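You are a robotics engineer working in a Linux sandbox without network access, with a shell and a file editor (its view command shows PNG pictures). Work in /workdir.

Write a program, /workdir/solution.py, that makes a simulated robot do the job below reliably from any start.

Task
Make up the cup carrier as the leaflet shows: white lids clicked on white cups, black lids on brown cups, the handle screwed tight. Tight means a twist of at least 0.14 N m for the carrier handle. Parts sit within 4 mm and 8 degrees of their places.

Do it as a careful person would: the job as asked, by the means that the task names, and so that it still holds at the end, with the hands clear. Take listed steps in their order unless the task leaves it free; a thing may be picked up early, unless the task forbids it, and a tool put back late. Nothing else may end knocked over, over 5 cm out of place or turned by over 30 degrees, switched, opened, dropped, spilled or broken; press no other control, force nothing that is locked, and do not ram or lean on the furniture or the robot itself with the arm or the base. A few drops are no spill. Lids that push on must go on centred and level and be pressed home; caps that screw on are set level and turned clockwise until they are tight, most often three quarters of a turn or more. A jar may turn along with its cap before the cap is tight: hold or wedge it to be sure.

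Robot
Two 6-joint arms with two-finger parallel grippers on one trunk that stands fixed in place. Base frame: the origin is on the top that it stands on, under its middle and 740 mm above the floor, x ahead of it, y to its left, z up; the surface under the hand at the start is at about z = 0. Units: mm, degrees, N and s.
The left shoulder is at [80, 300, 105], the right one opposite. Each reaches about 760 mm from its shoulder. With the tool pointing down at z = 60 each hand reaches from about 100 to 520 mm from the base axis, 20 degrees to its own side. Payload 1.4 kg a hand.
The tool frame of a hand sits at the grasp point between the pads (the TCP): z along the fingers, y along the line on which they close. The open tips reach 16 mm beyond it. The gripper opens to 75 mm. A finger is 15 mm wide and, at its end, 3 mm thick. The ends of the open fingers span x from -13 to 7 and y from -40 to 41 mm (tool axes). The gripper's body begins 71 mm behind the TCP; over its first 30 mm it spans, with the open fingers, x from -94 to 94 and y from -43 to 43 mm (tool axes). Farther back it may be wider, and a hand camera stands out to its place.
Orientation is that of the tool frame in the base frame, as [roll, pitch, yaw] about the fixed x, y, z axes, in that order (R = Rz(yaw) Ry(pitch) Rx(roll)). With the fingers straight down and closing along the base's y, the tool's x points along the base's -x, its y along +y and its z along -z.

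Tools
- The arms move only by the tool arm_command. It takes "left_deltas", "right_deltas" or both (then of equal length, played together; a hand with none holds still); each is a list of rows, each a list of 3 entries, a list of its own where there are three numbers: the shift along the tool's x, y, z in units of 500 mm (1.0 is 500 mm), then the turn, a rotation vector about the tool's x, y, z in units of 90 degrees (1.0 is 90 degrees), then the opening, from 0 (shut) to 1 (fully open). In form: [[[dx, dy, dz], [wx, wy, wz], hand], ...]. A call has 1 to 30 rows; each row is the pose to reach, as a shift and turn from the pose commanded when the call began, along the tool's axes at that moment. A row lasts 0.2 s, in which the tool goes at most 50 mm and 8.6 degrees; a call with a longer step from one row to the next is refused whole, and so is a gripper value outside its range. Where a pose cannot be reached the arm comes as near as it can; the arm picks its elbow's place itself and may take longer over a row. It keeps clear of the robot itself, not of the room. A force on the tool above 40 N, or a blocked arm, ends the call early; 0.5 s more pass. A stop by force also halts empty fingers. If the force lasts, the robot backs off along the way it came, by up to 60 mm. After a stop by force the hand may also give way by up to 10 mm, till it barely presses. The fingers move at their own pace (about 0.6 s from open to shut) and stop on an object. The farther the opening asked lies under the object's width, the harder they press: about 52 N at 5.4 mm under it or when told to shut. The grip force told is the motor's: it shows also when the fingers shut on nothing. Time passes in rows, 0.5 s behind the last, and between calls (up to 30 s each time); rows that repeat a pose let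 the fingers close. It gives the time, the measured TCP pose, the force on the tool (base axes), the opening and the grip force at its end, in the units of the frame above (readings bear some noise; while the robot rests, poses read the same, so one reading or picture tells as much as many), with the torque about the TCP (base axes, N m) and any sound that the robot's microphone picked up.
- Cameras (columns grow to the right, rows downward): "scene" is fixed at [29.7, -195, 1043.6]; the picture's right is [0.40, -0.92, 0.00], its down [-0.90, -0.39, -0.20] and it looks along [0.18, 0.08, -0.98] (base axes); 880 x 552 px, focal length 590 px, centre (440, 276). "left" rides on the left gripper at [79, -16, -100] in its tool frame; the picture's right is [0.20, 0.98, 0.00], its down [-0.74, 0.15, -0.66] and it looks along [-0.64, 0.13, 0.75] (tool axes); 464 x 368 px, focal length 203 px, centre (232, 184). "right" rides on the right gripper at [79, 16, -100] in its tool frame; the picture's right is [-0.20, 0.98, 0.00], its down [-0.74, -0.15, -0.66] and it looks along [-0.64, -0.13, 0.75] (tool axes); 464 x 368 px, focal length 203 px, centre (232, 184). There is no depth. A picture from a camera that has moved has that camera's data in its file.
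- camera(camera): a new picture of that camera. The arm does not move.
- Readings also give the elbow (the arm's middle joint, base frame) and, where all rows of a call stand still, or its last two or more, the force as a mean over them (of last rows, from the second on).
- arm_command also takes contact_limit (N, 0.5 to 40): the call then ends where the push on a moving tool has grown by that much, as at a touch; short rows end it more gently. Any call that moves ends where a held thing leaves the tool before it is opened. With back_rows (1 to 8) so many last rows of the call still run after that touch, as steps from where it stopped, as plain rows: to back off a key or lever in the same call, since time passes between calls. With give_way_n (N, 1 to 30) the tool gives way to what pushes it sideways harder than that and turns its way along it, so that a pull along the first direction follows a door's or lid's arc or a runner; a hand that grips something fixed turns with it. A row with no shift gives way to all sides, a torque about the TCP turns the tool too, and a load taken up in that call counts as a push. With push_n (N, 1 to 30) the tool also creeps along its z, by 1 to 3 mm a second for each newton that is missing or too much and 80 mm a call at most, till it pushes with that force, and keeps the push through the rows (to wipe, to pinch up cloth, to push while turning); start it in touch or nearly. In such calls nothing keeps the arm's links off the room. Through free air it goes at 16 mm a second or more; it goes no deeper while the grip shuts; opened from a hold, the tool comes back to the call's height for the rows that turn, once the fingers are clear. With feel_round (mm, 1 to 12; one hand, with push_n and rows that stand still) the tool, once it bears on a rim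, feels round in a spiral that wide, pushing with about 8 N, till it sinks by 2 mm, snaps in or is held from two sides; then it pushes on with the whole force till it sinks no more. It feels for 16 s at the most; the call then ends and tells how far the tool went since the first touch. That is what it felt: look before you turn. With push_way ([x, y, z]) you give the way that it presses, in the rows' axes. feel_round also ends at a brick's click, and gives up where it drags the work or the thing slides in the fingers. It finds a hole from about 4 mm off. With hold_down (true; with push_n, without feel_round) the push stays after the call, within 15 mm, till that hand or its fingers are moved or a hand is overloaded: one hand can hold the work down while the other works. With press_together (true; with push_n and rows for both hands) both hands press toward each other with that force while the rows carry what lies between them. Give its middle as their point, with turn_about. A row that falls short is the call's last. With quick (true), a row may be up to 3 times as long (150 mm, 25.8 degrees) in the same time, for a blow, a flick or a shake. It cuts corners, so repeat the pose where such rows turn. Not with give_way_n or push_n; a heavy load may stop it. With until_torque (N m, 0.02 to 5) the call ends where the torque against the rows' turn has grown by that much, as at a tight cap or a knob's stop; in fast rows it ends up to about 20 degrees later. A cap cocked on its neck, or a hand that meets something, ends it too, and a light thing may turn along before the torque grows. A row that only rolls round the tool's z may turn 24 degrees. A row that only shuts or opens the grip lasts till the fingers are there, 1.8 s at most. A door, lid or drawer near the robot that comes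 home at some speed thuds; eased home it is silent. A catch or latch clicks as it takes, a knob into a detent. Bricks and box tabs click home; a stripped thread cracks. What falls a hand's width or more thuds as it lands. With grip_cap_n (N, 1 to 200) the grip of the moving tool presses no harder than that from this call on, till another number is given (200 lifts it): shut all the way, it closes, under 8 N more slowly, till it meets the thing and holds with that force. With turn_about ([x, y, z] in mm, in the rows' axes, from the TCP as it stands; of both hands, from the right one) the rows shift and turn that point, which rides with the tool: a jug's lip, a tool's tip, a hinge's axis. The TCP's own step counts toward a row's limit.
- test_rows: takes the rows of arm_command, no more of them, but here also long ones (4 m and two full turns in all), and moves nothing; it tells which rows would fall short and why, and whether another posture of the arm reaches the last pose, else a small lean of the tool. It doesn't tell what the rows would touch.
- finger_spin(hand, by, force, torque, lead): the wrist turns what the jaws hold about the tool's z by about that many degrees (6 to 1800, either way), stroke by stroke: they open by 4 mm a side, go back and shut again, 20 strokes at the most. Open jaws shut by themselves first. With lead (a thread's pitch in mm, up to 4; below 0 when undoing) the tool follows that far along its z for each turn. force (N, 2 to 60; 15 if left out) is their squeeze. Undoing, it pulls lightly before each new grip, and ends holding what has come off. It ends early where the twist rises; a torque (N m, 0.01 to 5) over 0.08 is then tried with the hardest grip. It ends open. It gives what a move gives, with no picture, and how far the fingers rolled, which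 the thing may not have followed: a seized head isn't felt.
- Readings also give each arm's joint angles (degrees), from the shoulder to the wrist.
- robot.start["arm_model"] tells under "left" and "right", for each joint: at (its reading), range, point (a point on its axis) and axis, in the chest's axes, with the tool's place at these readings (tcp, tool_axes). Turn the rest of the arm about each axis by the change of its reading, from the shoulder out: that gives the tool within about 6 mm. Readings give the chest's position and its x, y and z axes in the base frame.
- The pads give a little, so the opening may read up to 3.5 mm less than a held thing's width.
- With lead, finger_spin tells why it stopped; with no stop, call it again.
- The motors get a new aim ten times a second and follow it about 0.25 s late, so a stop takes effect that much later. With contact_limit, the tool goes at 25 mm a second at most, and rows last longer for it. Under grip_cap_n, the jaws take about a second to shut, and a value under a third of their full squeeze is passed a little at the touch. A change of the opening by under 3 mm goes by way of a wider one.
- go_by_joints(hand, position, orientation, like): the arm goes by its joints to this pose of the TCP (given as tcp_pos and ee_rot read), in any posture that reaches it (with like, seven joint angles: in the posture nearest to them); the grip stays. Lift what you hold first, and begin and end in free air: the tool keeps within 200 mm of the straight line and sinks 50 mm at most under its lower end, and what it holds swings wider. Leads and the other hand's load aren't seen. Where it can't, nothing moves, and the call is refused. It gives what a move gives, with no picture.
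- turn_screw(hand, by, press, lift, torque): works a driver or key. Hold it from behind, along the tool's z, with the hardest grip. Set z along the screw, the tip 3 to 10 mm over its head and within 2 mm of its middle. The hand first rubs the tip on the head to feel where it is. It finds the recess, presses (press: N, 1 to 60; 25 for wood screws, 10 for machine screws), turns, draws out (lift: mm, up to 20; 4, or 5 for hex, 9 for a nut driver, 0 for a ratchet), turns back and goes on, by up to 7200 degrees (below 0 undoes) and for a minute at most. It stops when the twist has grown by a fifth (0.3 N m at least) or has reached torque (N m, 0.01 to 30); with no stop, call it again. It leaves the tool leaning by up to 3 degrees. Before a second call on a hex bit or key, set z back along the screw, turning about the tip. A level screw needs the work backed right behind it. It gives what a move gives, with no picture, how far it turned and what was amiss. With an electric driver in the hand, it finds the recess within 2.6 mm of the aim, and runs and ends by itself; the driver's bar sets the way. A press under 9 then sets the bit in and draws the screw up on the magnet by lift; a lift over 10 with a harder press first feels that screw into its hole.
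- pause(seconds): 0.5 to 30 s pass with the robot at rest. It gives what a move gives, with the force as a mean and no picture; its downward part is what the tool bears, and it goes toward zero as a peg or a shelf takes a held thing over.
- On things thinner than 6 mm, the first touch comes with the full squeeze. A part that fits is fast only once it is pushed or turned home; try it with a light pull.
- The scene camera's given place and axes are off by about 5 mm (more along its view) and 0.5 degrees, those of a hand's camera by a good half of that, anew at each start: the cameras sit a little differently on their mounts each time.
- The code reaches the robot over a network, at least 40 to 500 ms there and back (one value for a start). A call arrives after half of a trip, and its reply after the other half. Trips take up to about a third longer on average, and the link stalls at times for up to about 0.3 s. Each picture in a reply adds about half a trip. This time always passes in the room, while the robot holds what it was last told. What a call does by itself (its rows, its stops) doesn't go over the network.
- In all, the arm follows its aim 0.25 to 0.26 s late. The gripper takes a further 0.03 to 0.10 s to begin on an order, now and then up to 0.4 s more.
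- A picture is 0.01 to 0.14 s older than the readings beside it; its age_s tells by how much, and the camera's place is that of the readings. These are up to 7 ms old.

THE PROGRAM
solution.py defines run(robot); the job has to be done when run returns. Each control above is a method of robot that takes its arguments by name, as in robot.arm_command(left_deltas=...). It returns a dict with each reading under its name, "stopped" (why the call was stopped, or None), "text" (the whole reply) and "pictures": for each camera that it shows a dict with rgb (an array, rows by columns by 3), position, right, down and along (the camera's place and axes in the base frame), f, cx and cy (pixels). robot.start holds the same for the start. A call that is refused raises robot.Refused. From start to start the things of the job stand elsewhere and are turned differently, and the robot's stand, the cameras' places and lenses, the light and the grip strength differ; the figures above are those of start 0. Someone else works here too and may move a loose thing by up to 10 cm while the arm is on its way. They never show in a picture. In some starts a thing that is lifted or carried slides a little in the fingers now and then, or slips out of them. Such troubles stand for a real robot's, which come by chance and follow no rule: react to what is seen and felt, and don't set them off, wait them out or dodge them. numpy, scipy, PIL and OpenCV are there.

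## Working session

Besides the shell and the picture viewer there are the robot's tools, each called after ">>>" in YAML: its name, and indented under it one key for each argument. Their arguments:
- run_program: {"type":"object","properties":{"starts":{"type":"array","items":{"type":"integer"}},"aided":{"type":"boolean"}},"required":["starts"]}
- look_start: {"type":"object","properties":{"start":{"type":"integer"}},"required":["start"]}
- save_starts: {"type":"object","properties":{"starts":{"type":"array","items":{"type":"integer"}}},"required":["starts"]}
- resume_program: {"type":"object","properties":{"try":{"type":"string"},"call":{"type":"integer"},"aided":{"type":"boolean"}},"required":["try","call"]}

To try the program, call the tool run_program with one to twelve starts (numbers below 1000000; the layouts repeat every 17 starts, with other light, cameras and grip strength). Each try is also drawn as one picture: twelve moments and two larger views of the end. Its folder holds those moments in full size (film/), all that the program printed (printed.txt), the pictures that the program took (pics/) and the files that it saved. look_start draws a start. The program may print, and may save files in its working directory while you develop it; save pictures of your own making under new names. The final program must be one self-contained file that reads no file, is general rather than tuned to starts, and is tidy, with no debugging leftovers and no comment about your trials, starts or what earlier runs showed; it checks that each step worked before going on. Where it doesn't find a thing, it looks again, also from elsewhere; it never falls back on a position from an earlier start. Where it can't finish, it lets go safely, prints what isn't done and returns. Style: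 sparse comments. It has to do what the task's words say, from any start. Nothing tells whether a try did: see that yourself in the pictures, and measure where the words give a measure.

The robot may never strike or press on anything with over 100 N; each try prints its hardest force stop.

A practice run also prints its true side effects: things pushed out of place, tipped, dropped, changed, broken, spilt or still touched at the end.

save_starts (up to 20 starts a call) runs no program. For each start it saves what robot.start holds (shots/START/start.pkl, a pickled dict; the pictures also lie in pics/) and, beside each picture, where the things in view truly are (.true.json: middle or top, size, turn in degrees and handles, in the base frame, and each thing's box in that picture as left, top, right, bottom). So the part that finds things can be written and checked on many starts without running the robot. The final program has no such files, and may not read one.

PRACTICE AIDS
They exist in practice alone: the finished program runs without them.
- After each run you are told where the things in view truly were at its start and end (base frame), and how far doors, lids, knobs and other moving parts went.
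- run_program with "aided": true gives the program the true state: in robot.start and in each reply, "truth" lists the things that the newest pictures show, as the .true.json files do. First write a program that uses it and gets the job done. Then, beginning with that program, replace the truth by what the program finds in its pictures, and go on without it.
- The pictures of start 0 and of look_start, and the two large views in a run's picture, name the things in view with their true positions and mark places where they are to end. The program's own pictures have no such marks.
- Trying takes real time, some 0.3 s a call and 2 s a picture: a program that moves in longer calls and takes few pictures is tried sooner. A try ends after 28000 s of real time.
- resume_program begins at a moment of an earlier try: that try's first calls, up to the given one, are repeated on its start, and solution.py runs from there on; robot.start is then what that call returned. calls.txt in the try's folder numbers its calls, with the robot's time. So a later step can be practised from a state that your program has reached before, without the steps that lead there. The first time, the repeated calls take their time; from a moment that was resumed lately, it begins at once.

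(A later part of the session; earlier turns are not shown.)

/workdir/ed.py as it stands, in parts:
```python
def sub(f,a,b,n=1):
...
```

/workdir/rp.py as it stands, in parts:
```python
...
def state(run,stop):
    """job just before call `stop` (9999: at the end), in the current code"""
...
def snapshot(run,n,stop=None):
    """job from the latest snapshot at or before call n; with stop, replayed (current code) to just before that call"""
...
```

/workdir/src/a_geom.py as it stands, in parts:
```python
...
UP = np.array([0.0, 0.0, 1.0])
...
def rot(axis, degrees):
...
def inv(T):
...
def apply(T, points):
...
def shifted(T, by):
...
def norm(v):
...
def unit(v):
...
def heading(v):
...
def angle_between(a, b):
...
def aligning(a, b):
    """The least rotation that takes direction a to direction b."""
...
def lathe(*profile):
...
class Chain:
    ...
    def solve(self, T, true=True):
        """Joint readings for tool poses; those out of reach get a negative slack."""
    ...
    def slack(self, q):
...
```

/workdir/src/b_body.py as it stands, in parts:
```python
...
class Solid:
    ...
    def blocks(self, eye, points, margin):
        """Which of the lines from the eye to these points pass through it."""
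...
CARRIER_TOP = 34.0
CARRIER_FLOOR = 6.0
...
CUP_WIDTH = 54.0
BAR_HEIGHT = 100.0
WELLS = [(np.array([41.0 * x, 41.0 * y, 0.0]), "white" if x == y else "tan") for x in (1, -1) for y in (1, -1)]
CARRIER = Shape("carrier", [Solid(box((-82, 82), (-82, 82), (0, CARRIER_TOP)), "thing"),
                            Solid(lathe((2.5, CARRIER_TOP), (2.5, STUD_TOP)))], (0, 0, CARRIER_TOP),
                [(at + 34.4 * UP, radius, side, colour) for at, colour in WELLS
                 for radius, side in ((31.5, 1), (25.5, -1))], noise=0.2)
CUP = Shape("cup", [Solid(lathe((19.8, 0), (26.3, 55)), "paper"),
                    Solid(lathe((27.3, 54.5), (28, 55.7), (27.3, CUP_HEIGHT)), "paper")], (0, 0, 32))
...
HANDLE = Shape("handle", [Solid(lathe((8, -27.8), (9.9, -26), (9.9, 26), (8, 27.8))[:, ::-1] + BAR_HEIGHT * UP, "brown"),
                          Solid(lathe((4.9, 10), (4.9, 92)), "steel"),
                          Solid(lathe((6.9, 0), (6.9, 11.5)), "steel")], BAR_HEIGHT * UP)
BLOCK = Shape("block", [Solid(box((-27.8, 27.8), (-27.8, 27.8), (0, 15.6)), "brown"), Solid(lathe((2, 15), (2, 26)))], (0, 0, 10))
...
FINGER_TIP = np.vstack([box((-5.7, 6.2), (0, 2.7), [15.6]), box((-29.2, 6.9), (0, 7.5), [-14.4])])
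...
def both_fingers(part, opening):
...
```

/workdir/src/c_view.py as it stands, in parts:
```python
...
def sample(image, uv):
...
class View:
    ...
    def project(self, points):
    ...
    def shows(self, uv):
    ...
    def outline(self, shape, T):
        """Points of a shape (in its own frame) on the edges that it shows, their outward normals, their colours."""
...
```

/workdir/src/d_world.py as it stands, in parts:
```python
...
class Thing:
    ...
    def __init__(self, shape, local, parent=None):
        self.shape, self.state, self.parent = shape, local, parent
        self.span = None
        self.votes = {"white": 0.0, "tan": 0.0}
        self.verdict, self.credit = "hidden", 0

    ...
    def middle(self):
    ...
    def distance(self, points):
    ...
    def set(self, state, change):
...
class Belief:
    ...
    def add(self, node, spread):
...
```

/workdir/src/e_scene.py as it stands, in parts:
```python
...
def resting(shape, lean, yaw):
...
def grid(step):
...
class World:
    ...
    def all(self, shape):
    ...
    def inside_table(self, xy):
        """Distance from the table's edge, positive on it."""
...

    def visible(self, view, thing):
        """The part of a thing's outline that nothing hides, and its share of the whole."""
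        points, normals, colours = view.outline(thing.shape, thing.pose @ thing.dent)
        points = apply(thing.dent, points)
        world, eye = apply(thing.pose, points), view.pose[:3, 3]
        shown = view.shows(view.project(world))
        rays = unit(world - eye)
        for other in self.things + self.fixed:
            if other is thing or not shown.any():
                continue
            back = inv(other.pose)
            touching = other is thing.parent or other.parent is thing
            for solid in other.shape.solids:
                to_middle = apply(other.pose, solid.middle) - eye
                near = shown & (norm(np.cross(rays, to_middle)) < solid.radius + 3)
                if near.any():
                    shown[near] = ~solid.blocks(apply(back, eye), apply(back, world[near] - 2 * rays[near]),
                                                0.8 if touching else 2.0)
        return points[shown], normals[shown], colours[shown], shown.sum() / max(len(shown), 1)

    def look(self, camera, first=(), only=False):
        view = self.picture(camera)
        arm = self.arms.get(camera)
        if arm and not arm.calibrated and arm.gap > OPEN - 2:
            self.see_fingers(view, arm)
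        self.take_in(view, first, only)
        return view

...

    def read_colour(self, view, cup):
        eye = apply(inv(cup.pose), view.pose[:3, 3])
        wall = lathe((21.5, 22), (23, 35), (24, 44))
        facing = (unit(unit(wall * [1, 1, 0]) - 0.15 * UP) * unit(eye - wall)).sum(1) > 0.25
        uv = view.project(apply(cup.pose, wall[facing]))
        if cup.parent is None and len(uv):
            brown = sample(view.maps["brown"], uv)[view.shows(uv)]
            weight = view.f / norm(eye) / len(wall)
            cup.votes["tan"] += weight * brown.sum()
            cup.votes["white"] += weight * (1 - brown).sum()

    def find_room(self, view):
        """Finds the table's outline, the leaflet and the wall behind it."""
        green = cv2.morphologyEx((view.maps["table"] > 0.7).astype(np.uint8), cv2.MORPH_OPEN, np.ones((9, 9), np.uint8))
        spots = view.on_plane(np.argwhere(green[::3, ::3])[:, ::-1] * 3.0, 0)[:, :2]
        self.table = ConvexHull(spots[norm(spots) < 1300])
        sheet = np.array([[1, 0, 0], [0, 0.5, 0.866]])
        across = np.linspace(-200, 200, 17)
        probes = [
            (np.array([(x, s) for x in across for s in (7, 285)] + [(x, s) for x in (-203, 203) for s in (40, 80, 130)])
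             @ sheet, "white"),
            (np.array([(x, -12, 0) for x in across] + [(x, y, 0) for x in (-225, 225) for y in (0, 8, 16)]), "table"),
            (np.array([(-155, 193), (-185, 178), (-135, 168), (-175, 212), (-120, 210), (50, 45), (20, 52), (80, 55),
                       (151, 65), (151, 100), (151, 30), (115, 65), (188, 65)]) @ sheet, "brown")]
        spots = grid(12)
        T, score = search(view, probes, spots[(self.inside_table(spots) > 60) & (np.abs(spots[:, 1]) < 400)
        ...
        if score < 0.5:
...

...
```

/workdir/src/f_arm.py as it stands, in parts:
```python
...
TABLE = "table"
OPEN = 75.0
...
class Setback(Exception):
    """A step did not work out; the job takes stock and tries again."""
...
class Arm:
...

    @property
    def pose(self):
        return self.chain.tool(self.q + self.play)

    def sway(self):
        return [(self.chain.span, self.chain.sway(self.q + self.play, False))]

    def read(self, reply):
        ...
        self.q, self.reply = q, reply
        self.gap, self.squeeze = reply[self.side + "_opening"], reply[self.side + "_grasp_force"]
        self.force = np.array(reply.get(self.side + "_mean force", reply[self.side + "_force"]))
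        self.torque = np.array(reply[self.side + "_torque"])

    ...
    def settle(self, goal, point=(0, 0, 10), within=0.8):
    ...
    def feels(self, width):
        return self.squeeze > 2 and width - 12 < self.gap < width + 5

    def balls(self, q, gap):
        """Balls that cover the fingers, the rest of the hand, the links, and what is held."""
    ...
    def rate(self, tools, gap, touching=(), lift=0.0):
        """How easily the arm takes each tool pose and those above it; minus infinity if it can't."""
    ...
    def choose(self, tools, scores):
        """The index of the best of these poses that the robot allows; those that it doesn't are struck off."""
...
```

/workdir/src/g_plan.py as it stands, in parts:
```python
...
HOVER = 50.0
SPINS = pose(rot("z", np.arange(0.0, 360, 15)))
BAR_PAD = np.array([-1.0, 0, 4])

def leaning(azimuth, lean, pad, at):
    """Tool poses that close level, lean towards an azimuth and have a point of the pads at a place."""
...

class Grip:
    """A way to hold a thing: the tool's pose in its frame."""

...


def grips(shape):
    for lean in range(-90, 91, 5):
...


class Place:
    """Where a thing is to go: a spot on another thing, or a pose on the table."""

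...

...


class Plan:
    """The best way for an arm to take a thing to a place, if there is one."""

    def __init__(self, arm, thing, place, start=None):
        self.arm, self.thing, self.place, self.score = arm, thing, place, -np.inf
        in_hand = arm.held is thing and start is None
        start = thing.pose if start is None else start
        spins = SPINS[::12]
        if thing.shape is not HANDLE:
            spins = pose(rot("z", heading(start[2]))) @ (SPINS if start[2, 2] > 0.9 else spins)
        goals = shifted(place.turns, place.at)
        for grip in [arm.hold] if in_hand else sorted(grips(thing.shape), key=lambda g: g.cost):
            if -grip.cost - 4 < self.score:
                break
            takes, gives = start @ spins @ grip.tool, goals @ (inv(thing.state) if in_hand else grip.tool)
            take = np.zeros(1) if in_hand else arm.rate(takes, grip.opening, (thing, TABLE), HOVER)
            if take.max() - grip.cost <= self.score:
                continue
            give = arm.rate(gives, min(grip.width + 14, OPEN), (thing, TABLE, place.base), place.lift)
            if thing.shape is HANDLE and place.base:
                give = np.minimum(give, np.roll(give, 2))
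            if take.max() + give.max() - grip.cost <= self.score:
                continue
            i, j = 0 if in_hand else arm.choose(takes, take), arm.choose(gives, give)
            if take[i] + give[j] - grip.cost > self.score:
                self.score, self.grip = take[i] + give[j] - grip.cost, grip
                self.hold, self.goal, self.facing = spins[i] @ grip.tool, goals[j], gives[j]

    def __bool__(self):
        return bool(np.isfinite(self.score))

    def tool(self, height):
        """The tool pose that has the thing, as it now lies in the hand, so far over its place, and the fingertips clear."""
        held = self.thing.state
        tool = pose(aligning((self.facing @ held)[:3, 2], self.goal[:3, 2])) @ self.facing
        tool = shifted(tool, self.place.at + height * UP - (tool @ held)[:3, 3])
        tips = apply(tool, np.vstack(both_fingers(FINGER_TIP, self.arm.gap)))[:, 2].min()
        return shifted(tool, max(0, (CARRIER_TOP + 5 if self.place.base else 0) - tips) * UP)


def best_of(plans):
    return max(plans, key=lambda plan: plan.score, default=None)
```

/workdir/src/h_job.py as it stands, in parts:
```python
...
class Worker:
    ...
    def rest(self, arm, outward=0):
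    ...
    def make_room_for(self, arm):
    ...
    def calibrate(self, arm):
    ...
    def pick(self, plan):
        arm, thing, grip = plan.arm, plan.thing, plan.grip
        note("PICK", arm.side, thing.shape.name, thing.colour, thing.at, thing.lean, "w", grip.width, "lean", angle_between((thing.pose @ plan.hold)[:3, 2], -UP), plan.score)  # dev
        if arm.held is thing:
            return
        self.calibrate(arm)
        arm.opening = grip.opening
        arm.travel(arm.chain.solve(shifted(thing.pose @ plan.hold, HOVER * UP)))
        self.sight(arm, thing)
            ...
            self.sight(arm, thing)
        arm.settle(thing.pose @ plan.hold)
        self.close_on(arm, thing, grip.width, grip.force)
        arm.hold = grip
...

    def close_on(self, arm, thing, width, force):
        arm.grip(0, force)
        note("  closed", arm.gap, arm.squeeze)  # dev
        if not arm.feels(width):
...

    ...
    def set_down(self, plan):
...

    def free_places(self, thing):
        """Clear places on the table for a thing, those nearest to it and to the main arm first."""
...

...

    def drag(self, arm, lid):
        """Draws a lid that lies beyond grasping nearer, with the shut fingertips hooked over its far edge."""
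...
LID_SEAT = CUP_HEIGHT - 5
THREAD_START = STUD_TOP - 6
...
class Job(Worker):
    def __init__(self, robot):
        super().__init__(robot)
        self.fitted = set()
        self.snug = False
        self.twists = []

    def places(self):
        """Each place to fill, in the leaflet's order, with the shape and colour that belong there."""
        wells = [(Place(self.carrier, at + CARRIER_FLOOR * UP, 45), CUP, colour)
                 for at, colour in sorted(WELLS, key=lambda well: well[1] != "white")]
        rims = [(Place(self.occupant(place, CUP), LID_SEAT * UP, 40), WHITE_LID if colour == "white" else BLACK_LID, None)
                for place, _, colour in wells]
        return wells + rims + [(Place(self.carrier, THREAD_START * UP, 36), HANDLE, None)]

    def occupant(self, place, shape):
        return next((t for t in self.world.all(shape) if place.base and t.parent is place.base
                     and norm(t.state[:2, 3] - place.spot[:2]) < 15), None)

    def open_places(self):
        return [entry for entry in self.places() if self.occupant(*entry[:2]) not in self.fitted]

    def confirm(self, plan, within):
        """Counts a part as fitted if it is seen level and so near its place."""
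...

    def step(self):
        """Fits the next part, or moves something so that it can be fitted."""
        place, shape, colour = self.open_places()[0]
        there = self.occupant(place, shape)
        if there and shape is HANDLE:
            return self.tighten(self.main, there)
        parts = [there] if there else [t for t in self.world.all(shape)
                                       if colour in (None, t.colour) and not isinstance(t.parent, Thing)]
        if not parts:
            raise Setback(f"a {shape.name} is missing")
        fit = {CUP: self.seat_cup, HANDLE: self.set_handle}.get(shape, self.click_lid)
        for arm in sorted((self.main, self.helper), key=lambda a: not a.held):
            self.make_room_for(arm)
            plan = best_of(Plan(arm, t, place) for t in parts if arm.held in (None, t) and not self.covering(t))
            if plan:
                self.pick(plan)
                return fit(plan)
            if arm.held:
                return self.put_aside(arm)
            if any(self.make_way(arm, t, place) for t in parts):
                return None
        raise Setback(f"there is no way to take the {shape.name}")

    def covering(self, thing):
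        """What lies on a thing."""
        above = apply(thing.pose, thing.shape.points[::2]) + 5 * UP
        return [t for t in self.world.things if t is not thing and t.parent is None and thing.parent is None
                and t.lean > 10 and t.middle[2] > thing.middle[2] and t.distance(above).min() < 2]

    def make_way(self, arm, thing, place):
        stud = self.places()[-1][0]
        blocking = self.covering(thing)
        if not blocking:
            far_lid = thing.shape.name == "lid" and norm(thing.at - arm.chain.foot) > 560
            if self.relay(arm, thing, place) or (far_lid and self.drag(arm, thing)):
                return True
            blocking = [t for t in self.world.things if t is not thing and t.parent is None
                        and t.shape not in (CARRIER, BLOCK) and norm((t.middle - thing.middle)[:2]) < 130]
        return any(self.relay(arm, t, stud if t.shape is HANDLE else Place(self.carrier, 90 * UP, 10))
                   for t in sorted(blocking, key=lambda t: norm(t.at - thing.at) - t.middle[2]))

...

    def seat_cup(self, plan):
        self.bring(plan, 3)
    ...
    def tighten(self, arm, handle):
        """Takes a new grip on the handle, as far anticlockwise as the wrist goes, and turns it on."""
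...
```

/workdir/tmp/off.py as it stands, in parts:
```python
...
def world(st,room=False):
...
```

View /workdir/tmp/a.png

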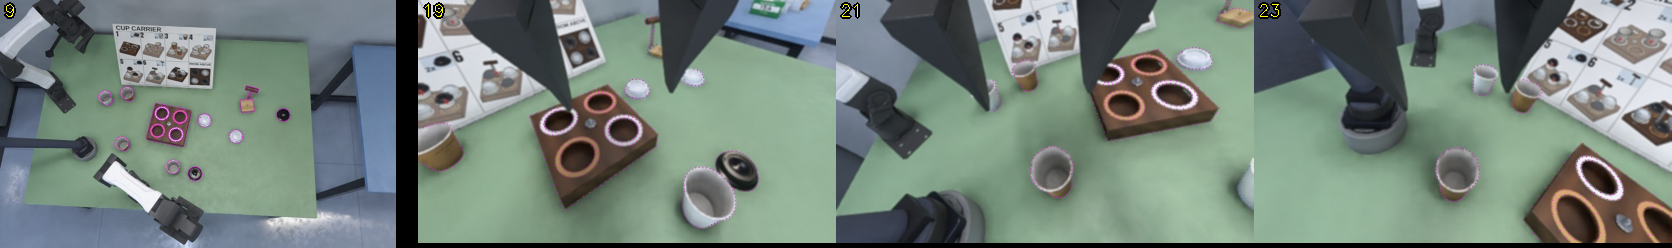

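```bash
cd /workdir; cat >> rp.py <<'E'
Arm.allowed=lambda s,t:True
def why(a,q,gap,skip=()):
    out=[]
    for nm,b in zip('fhlL',a.balls(q,gap)):
        if nm=='l': b=b[:-2]
        if not len(b): continue
        out.append(((b[:,2]-b[:,3]).min(),nm,'table'))
        for t in a.world.things+a.world.fixed:
            if not(t in skip and nm in'fL'): d=t.distance(b[:,:3])-b[:,3]; out.append((d.min(),nm+str(d.argmin()),t.shape.name))
    return ' '.join('%.0f %s-%s'%o for o in sorted(out)[:3])
E
cat > tmp/t2.py <<'E'
exec(open('/workdir/rp.py').read())
for run in ((17,11),(17,6)):
    j=snapshot(run,999); a=j.main; w=j.world; h=w.all(HANDLE)[0]
    for g in list(grips(HANDLE)):
        for T in h.pose@SPINS[::12]@g.tool:
            q=a.chain.solve(T); ln=angle_between(T[:3,2],-UP)
            if a.chain.slack(q)>3 and ln<45 and round(g.cost*2)%4==0: print(g.width,g.cost,round(ln),a.chain.slack(q).round(),a.rate(T[None],g.opening,(h,TABLE),HOVER),why(a,q,g.opening,(h,)))
    print()
E
python3 tmp/t2.py
```

```text
56 12.0 29 46.0 [-inf] -3 f-table 19 f34-carrier 21 f22-lid
56 10.0 32 39.0 [-inf] -3 f-table 6 f34-carrier 9 f39-lid
56 8.0 44 31.0 [-inf] -6 h9-lid -5 f39-cup -5 f34-carrier
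10 12.0 32 22.0 [-inf] -11 h2-lid -10 h2-cup -3 f15-carrier
20 12.0 10 38.0 [-inf] -3 f20-lid 5 f-table 20 f10-carrier
10 12.0 37 46.0 [-inf] -0 f20-lid 5 f-table 33 h-table
10 10.0 29 10.0 [-inf] -4 f15-lid -2 f15-cup -0 f0-lid
20 10.0 29 48.0 [-inf] -7 h16-cup -3 f20-lid 4 f-table
10 10.0 29 51.0 [-inf] -0 f21-lid 6 f-table 44 h16-lid
10 10.0 32 41.0 [-inf] -1 f21-lid 5 f-table 28 h16-lid
10 12.0 44 37.0 [-inf] -2 f21-lid 5 f-table 21 h9-lid
56 6.0 44 41.0 [-inf] -22 f12-carrier -12 h11-lid -10 f18-cup
56 8.0 32 29.0 [-inf] -17 f17-cup -15 f11-carrier -11 h8-lid
56 10.0 29 18.0 [-inf] -14 f16-lid -13 f17-cup -3 f-table

20 12.0 40 43.0 [-3.98] 2 f-table 26 h-table 60 h10-handle
```

```bash
cd /workdir; python3 - <<'E'
from ed import sub
sub('d_world.py','''        self.votes = {"white": 0.0, "tan": 0.0}
''','''        self.brownness = 0.0
''')
sub('d_world.py','''    @property
    def colour(self):
        return max(self.votes, key=self.votes.get) if self.shape is CUP else self.shape.solids[0].colour

''','')
s=open('src/e_scene.py').read()
a=s.index('    def visible('); b=s.index('    def look(')
s=s[:a]+'''    def unhidden(self, view, thing, points):
        world, eye = apply(thing.pose, points), view.pose[:3, 3]
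        shown = view.shows(view.project(world))
        rays = unit(world - eye)
        for other in self.things + self.fixed:
            if other is thing or not shown.any():
                continue
            back = inv(other.pose)
            touching = other is thing.parent or other.parent is thing
            for solid in other.shape.solids:
                to_middle = apply(other.pose, solid.middle) - eye
                near = shown & (norm(np.cross(rays, to_middle)) < solid.radius + 3)
                if near.any():
                    shown[near] = ~solid.blocks(apply(back, eye), apply(back, world[near] - 2 * rays[near]),
                                                0.8 if touching else 2.0)
        return shown

    def visible(self, view, thing):
        """The part of a thing's outline that nothing hides, and its share of the whole."""
        points, normals, colours = view.outline(thing.shape, thing.pose @ thing.dent)
        points = apply(thing.dent, points)
        shown = self.unhidden(view, thing, points)
        return points[shown], normals[shown], colours[shown], shown.sum() / max(len(shown), 1)

'''+s[b:]
a=s.index('    def read_colour('); b=s.index('    def find_room(')
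s=s[:a]+'''    def read_colour(self, view, cup):
        eye = apply(inv(cup.pose), view.pose[:3, 3])
        wall = apply(cup.dent, lathe((21.5, 22), (23, 35), (24, 44)))
        facing = (unit(unit(wall * [1, 1, 0]) - 0.15 * UP) * unit(eye - wall)).sum(1) > 0.2
        brown = sample(view.maps["brown"], view.project(apply(cup.pose, wall)))[facing & self.unhidden(view, cup, wall)]
        cup.brownness += (2 * brown - 1).sum() * view.f / norm(eye) / len(wall)

    def colour(self, thing):
        """A cup whose side has hardly been seen has the colour that the others leave over."""
        if thing.shape is not CUP:
            return thing.shape.solids[0].colour
        others = sum(np.tanh(5 * cup.brownness) for cup in self.all(CUP) if cup is not thing)
        return "tan" if thing.brownness > 0.05 * others else "white"

'''+s[b:]
open('src/e_scene.py','w').write(s)
sub('f_arm.py','return self.squeeze > 2 and width - 12 < self.gap < width + 5','return max(width - 12, 4) < self.gap < width + 5')
sub('f_arm.py','''        self.gap, self.squeeze = reply[self.side + "_opening"], reply[self.side + "_grasp_force"]
''','''        self.gap = reply[self.side + "_opening"]
''')
sub('h_job.py','arm.gap, arm.squeeze)','arm.gap, arm.reply[arm.side + "_grasp_force"])')
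s=open('src/g_plan.py').read()
a=s.index('def grips('); b=s.index('class Place:')
s=s[:a]+'''def grips(shape, start):
    for lean in range(-90, 91, 5):
        cost = abs(lean - 10) / 10
        if shape is CUP:
            yield Grip(leaning(0, lean, (-1, 0, 2), 55.5 * UP), CUP_WIDTH, CUP_FORCE, cost)
        elif shape is HANDLE:
            yield Grip(leaning(0, lean, BAR_PAD, HANDLE.middle), 20, 200, cost)
            yield Grip(leaning(90, lean, (0, 0, 10.5), HANDLE.middle), 56, 200, cost + 2)
        elif abs(lean) < 50 or 0.1 < start[2, 2] < 0.9:
            yield Grip(over(leaning(0, lean, (0, 0, 13), 4 * UP)), 60, 20, cost)
    # Further ways to hold what has fallen over, so as to shift or turn it: spots on its round parts.
    spots = {CUP: [(55.5 * UP, 2, CUP_WIDTH), (14 * UP, 2, 43)],
             HANDLE: [(z * UP, 2, 10) for z in (60, 76, 44, 24)] + [((x, 0, BAR_HEIGHT), 0, 20) for x in (-19, 19)]}
    for rank, (spot, axis, width) in enumerate(spots.get(shape, [(3 * UP, 2, 60)]) if start[2, 2] < 0.7 else ()):
        for lean, turn in itertools.product(range(-45, 56, 10), range(0, 360, 30 if start[2, 2] < -0.9 else 180)):
            pad = (-1, 0, 5) if shape is CUP else (0, 0, 12)
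            tool = over(leaning(heading(start[:, axis]) + turn, lean, pad, apply(start, spot)))
            yield Grip(inv(start) @ tool, width, {CUP: CUP_FORCE, HANDLE: 200}.get(shape, 20),
                       9 + rank / 4 + abs(lean - 10) / 10, spins=False)


'''+s[b:]
a=s.index('class Grip:'); b=s.index('def grips(')
s=s[:a]+'''def over(tool, floor=1.2, gap=0.0):
    """A tool pose, raised as far as its fingertips need to stay over a floor."""
    return shifted(tool, max(0, floor - apply(tool, np.vstack(both_fingers(FINGER_TIP, gap)))[:, 2].min()) * UP)


class Grip:
    """A way to hold a thing: the tool's pose in its frame, which may be spun about its axis."""

    def __init__(self, tool, width, force, cost, spins=True):
        self.tool, self.width, self.force, self.cost, self.spins = tool, width, force, cost, spins
        self.opening = min(width + 24, OPEN)


'''+s[b:]
a=s.index('class Plan:'); b=s.index('def best_of(')
s=s[:a]+'''class Plan:
    """The best way for an arm to take a thing to a place, if there is one."""

    def __init__(self, arm, thing, place, start=None):
        self.arm, self.thing, self.place, self.score = arm, thing, place, -np.inf
        in_hand = arm.held is thing and start is None
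        start = thing.pose if start is None else start
        spins = SPINS[::12]
        if thing.shape is not HANDLE:
            spins = pose(rot("z", heading(start[2]))) @ (SPINS if start[2, 2] > 0.9 else spins)
        for grip in [arm.hold] if in_hand else sorted(grips(thing.shape, start), key=lambda g: g.cost):
            if -grip.cost - 4 < self.score:
                break
            holds = inv(thing.state)[None] if in_hand else spins @ grip.tool if grip.spins else grip.tool[None]
            take = np.zeros(1) if in_hand else arm.rate(start @ holds, grip.opening, (thing, TABLE), HOVER)
            if take.max() - grip.cost <= self.score:
                continue
            goals = shifted(place.turns, place.at)
            gives = goals @ pose(rot("z", (thing.shape is not HANDLE) * (90 - heading(holds[0, :, 1])))) @ holds[0]
            give = arm.rate(gives, min(grip.width + 14, OPEN), (thing, TABLE, place.base), place.lift)
            if thing.shape is HANDLE and place.base:
                give = np.minimum(give, np.roll(give, 2))
            if take.max() + give.max() - grip.cost <= self.score:
                continue
            i, j = 0 if in_hand else arm.choose(start @ holds, take), arm.choose(gives, give)
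            if take[i] + give[j] - grip.cost > self.score:
                self.score, self.grip = take[i] + give[j] - grip.cost, grip
                self.hold, self.goal, self.facing = holds[i], goals[j], gives[j]

    def __bool__(self):
        return bool(np.isfinite(self.score))

    def tool(self, height):
        """The tool pose that has the thing, as it now lies in the hand, so far over its place."""
        held = self.thing.state
        tool = pose(aligning((self.facing @ held)[:3, 2], self.goal[:3, 2])) @ self.facing
        tool = shifted(tool, self.place.at + height * UP - (tool @ held)[:3, 3])
        return over(tool, CARRIER_TOP + 5 if self.place.base else 0, self.arm.gap)


'''+s[b:]
s=s.replace('BAR_PAD = ','CUP_FORCE = 3\nBAR_PAD = ')
open('src/g_plan.py','w').write(s)

s=open('src/h_job.py').read()
a=s.index('    def free_places('); b=s.index('    def drag(')
s=s[:a]+'''    def free_spots(self, arm, thing):
        """Clear spots on the table for a thing, well apart, those in easy reach first."""
        spots = np.c_[grid(20), np.full(len(grid(20)), 10)]
        room = np.min([t.distance(spots) for t in self.world.things + self.world.fixed if t is not thing], axis=0)
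        room = np.minimum(room, self.world.inside_table(spots[:, :2]) - 30)
        cost = 0.3 * norm(spots - thing.middle) - 3 * np.minimum(room, 110)
        cost += sum(np.abs(norm(spots - a.chain.foot) - 350) for a in (arm, self.main)) / 2
        cost[(room < 65) | (norm(spots - arm.chain.foot) > 520)] = np.inf
        while np.isfinite(cost.min()):
            yield spots[cost.argmin()] * [1, 1, 0]
            cost[norm(spots - spots[cost.argmin()]) < 70] = np.inf

    def ways_to_leave(self, thing, spot):
        """Ways to let a thing go at a spot, each with the pose in which it will then rest."""
        shape, out = thing.shape, heading(spot - self.main.chain.foot)
        if shape is not HANDLE or thing.lean < 45:
            yield Place(None, spot), pose(p=spot)
        if thing.lean < 45:
            return
        for turn, side in itertools.product((90, -90, 60, -60, 120, -120, 180), (1,) if shape is HANDLE else (1, -1)):
            lean, fall = {HANDLE: (88, 0), CUP: (83, 0)}.get(shape, (62, 45))
            R = rot("z", out + turn + 90 - 90 * side) @ rot("y", side * lean)
            if shape is HANDLE:
                R = rot("z", out + turn - heading(thing.pose[:, 2])) @ thing.pose[:3, :3]
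            at = spot - R[:, 2] * [1, 1, 0] * shape.points[:, 2].max() / 2
            place = Place(None, at + (fall - (shape.points @ R[2]).min()) * UP, turns=pose(R[None]))
            yield place, shifted(resting(shape, 0 if fall else lean, out + turn + 90), at)

    def relay(self, arm, thing, goal=None):
        """Moves a thing to a clear spot from which the main arm can take it to its goal."""
        for spot in itertools.islice(self.free_spots(arm, thing), 5):
            found = []
            for place, rests in self.ways_to_leave(thing, spot):
                first = Plan(arm, thing, place)
                second = first and goal and Plan(self.main, thing, goal, rests)
                if first and (second or not goal):
                    first.score += second.score if goal else 0
                    found.append(first)
            if found:
                self.set_down(best_of(found))
                return True
        return False

'''+s[b:]
a=s.index('    def places('); b=s.index('    def confirm(')
s=s[:a]+'''    def places(self):
        """Each place to fill, in the leaflet's order, with the kind and colour of part that belongs there."""
        wells = [(Place(self.carrier, at + CARRIER_FLOOR * UP, 45), "cup", colour)
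                 for at, colour in sorted(WELLS, key=lambda well: well[1] != "white")]
        rims = [(Place(self.occupant(place), LID_SEAT * UP, 40), "lid", "white" if colour == "white" else "black")
                for place, _, colour in wells]
        return wells + rims + [(Place(self.carrier, THREAD_START * UP, 36), "handle", "brown")]

    def occupant(self, place):
        return next((t for t in self.world.things if place.base and t.parent is place.base
                     and norm(t.state[:2, 3] - place.spot[:2]) < 15), None)

    def open_places(self):
        return [entry for entry in self.places() if self.occupant(entry[0]) not in self.fitted]

'''+s[b:]
a=s.index('    def step('); b=s.index('    def seat_cup(')
s=s[:a]+'''    def step(self):
        """Picks up or fits the next part, or moves something so that it can be fitted."""
        place, name, colour = self.open_places()[0]
        there = self.occupant(place)
        if there and name == "handle":
            return self.tighten(self.main, there)
        parts = [t for t in ([there] if there else self.world.things)
                 if (t.shape.name, self.world.colour(t)) == (name, colour) and t not in self.fitted]
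        if not parts and not there:
            raise Setback(f"a {name} is missing")
        for arm in sorted((self.main, self.helper), key=lambda a: not a.held):
            self.make_room_for(arm)
            plan = best_of(Plan(arm, t, place) for t in parts if arm.held in (None, t) and not self.covering(t))
            if plan and arm.held:
                return {"cup": self.seat_cup, "lid": self.click_lid, "handle": self.set_handle}[name](plan)
            if plan:
                return self.pick(plan)
            if arm.held or there:
                if self.relay(arm, arm.held or there):
                    return None
            elif any(self.make_way(arm, t, place) for t in parts):
                return None
        raise Setback(f"there is no way to take the {name}")

    def covering(self, thing):
        """What lies on a thing."""
        above = apply(thing.pose, thing.shape.points[::2]) + 5 * UP
        return [t for t in self.world.things if t is not thing and t.parent is None and thing.parent is None
                and t.lean > 10 and t.middle[2] > thing.middle[2] and t.distance(above).min() < 2]

    def make_way(self, arm, thing, place):
        """Brings a part within reach, or else clears away what is in the way."""
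        blocking = self.covering(thing)
        if not blocking:
            far_lid = thing.shape.name == "lid" and norm(thing.at - arm.chain.foot) > 560
            if self.relay(arm, thing, place) or (far_lid and self.drag(arm, thing)):
                return True
            blocking = [t for t in self.world.things if t is not thing and t not in self.fitted
                        and t.shape not in (CARRIER, BLOCK) and t not in self.cleared
                        and min(norm((t.middle - at)[:2]) for at in (thing.middle, place.at)) < 150]
        for other in sorted(blocking, key=lambda t: norm(t.at - thing.at) - 2 * t.middle[2]):
            if self.relay(arm, other, self.places()[-1][0] if other.shape is HANDLE else Place(self.carrier, 90 * UP, 10)):
                self.cleared.add(other)
                return True
        return False

'''+s[b:]
open('src/h_job.py','w').write(s)
sub('h_job.py','        self.fitted = set()\n','        self.fitted, self.cleared = set(), set()\n')
sub('h_job.py','thing.shape.name, thing.colour, thing.at','thing.shape.name, self.world.colour(thing), thing.at')
sub('h_job.py','''        self.calibrate(arm)
        arm.opening = grip.opening
''','''        colour = self.world.colour(thing)
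        self.calibrate(arm)
        arm.opening = grip.opening
''')
sub('h_job.py','''        arm.settle(thing.pose @ plan.hold)
''','''        if self.world.colour(thing) != colour:
            raise Setback("that cup is of the other colour")
        arm.settle(thing.pose @ plan.hold)
''')
E
./mk.sh; cat > tmp/t2.py <<'E'
exec(open('/workdir/rp.py').read())
import time
def fake(s,p): print('  ->',p.arm.side,p.thing.shape.name,'w',p.grip.width,'lean',round(angle_between((p.thing.pose@p.hold)[:3,2],-UP)),'to',p.place.at,round(angle_between(p.facing[:3,2],-UP)),'att',round(angle_between(p.goal[:3,2],UP)),round(p.score,1))
Job.set_down=Job.pick=fake; Job.make_room_for=lambda s,a:None
def tryit(j):
    t=time.time()
    try: j.step()
    except Setback as e: print('  ',e)
    print('   t',round(time.time()-t))
for run,n in (((17,11),999),((17,6),999),((17,6),212),((17,13),999)):
    j=snapshot(run,n); j.cleared=set()
    for t in j.world.things: t.brownness=t.votes['tan']-t.votes['white']
    print(run); tryit(j)
a=j.main;c=[t for t in j.world.all(CUP) if t.parent is None][0];print(c.pose)
for a in (j.main,j.helper):
  for g in grips(CUP,c.pose):
    if not g.spins:
        T=c.pose@g.tool;q=a.chain.solve(T)
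        if a.chain.slack(q)>0 and g.width>50: print(g.width,g.cost,q,why(a,q,g.opening,(c,)))
for lean,yaw in ((180,0),(83,0),(83,45),(83,90),(83,135),(83,270)):
    c.state=shifted(resting(CUP,lean,yaw),[200,0,0]); print('cup',lean,yaw); tryit(j)
E
python3 tmp/t2.py
```

```text
(17, 11)
  -> right handle w 20 lean 15 to [ 359.08 -534.81   14.11] 15 att 86 -51.7
   t 20
(17, 6)
  -> right handle w 20 lean 35 to [ 390.46 -454.32    6.89] 35 att 88 -38.0
   t 13
(17, 6)
  -> right handle w 20 lean 35 to [ 371.89 -455.36    6.88] 35 att 87 -38.4
   t 9
(17, 13)
  -> left cup w 43 lean 15 to [215.74  14.55  21.  ] 14 att 83 -36.1
   t 29
[[   0.84   -0.08    0.54  -16.41]
 [   0.54    0.12   -0.83 -130.18]
 [   0.      0.99    0.14   19.9 ]
 [   0.      0.      0.      1.  ]]
54.0 14.5 [ -5.69 -35.51 172.41  75.45 -34.81  40.71] -56 h13-foot -24 f35-foot -6 l0-foot
54.0 14.5 [116.38  26.34 116.93  79.79   2.51  -6.63] -18 l8-mast -1 f35-mast 0 f-table
54.0 13.5 [ 21.83 -60.98 168.24  80.91 -36.1   75.55] -49 h13-foot -26 f35-foot -9 l0-foot
54.0 13.5 [115.83  16.81 121.9   74.39   1.85  -7.59] -25 l3-mast -2 f35-mast 4 h0-mast
54.0 12.5 [115.1    6.87 127.18  69.12   1.02  -8.63] -12 l3-mast -0 f35-mast 11 h0-mast
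54.0 11.5 [114.11  -3.51 132.68  64.11  -0.03  -9.8 ] -9 l1-mast 5 f35-mast 7 h16-foot
54.0 10.5 [112.76 -14.4  138.31  59.53  -1.42 -11.16] -15 h16-foot -1 l1-mast 16 f35-mast
54.0 9.5 [110.86 -25.88 143.97  55.62  -3.32 -12.82] -31 h16-foot 16 f-table 24 l1-mast
54.0 9.5 [108.07 -38.09 149.52  52.72  -6.03 -14.94] -45 h16-foot 16 f-table 36 f24-foot
54.0 10.5 [103.69 -51.11 154.81  51.29 -10.16 -17.9 ] -54 h16-foot 15 f-table 34 l13-foot
54.0 11.5 [ 96.23 -64.85 159.6   52.06 -17.06 -22.53] -57 h16-foot 16 f-table 27 l13-foot
54.0 12.5 [ 82.06 -77.88 163.52  56.22 -29.74 -31.41] -55 h16-foot 16 f-table 28 h-table
54.0 13.5 [ 54.05 -81.24 165.92  67.36 -52.25 -55.99] -42 h16-foot 4 h-table 15 l0-foot
54.0 9.5 [-93.62  58.77  37.27  79.94  -2.96 -36.24] -12 h0-foot -10 f35-foot 16 f-table
54.0 9.5 [-95.81  45.84  60.72  61.6   -9.28 -37.57] 2 f35-foot 4 h0-foot 16 f-table
54.0 10.5 [-98.22  37.31  76.53  46.76 -16.08 -38.19] 15 f-table 17 f35-foot 22 h0-foot
54.0 11.5 [-100.8    31.01   89.51   32.57  -23.27  -37.89] 14 l8-mast 16 f-table 32 f35-foot
54.0 12.5 [-103.46   26.59  100.8    17.92  -30.68  -36.39] -9 l8-mast 16 f-table 28 h-table
54.0 13.5 [-106.07   24.19  110.81    1.74  -38.05  -33.24] -36 l3-mast 4 h-table 17 f-table
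cup 180 0
  -> right cup w 43 lean 55 to [174.08  31.34  21.  ] 42 att 83 -46.8
   t 33
cup 83 0
  -> right cup w 54.0 lean 38 to [ 331.43 -312.06    6.43] 45 att 0 -17.1
   t 1
cup 83 45
  -> right cup w 54.0 lean 33 to [ 331.43 -312.06    6.43] 50 att 0 -20.6
   t 1
cup 83 90
  -> right cup w 54.0 lean 18 to [ 331.43 -312.06    6.43] 65 att 0 -28.6
   t 0
cup 83 135
  -> right cup w 54.0 lean 7 to [174.08  31.34  21.  ] 7 att 83 -32.9
   t 10
cup 83 270
  -> right cup w 43 lean 5 to [183.23  42.78  21.  ] 5 att 83 -33.5
   t 15
```

```bash
cd /workdir; ls; ls src; wc -l src/*; cat mk.sh; ls runs 2>/dev/null | tail -30
```

```text
__pycache__
cl.py
dev.py
ed.py
mk.sh
nt.sh
old
ov.py
pics
rp.py
runs
shots
solution.py
src
start0
tmp
tr.py
a_geom.py
b_body.py
c_view.py
d_world.py
e_scene.py
f_arm.py
g_plan.py
h_job.py
y_dev.py
z_dev.py
  195 src/a_geom.py
   95 src/b_body.py
  150 src/c_view.py
  176 src/d_world.py
  323 src/e_scene.py
  276 src/f_arm.py
  103 src/g_plan.py
  457 src/h_job.py
   36 src/y_dev.py
   34 src/z_dev.py
 1845 total
#!/bin/bash
cd /workdir; cat src/[a-x]_*.py $1 src/y_dev.py src/z_dev.py > solution.py; python3 -m py_compile solution.py
002_start0
003_start10
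004_start10
005_start14
005_start7
005_start8
006_start8
007_start8
008_start8
009_start0
010_start0
011_start0
012_start0
013_start0
014_start0
015_start1
015_start11
015_start2
015_start3
015_start6
015_start7
016_start7
017_start11
017_start13
017_start4
017_start5
017_start6
017_start7
```

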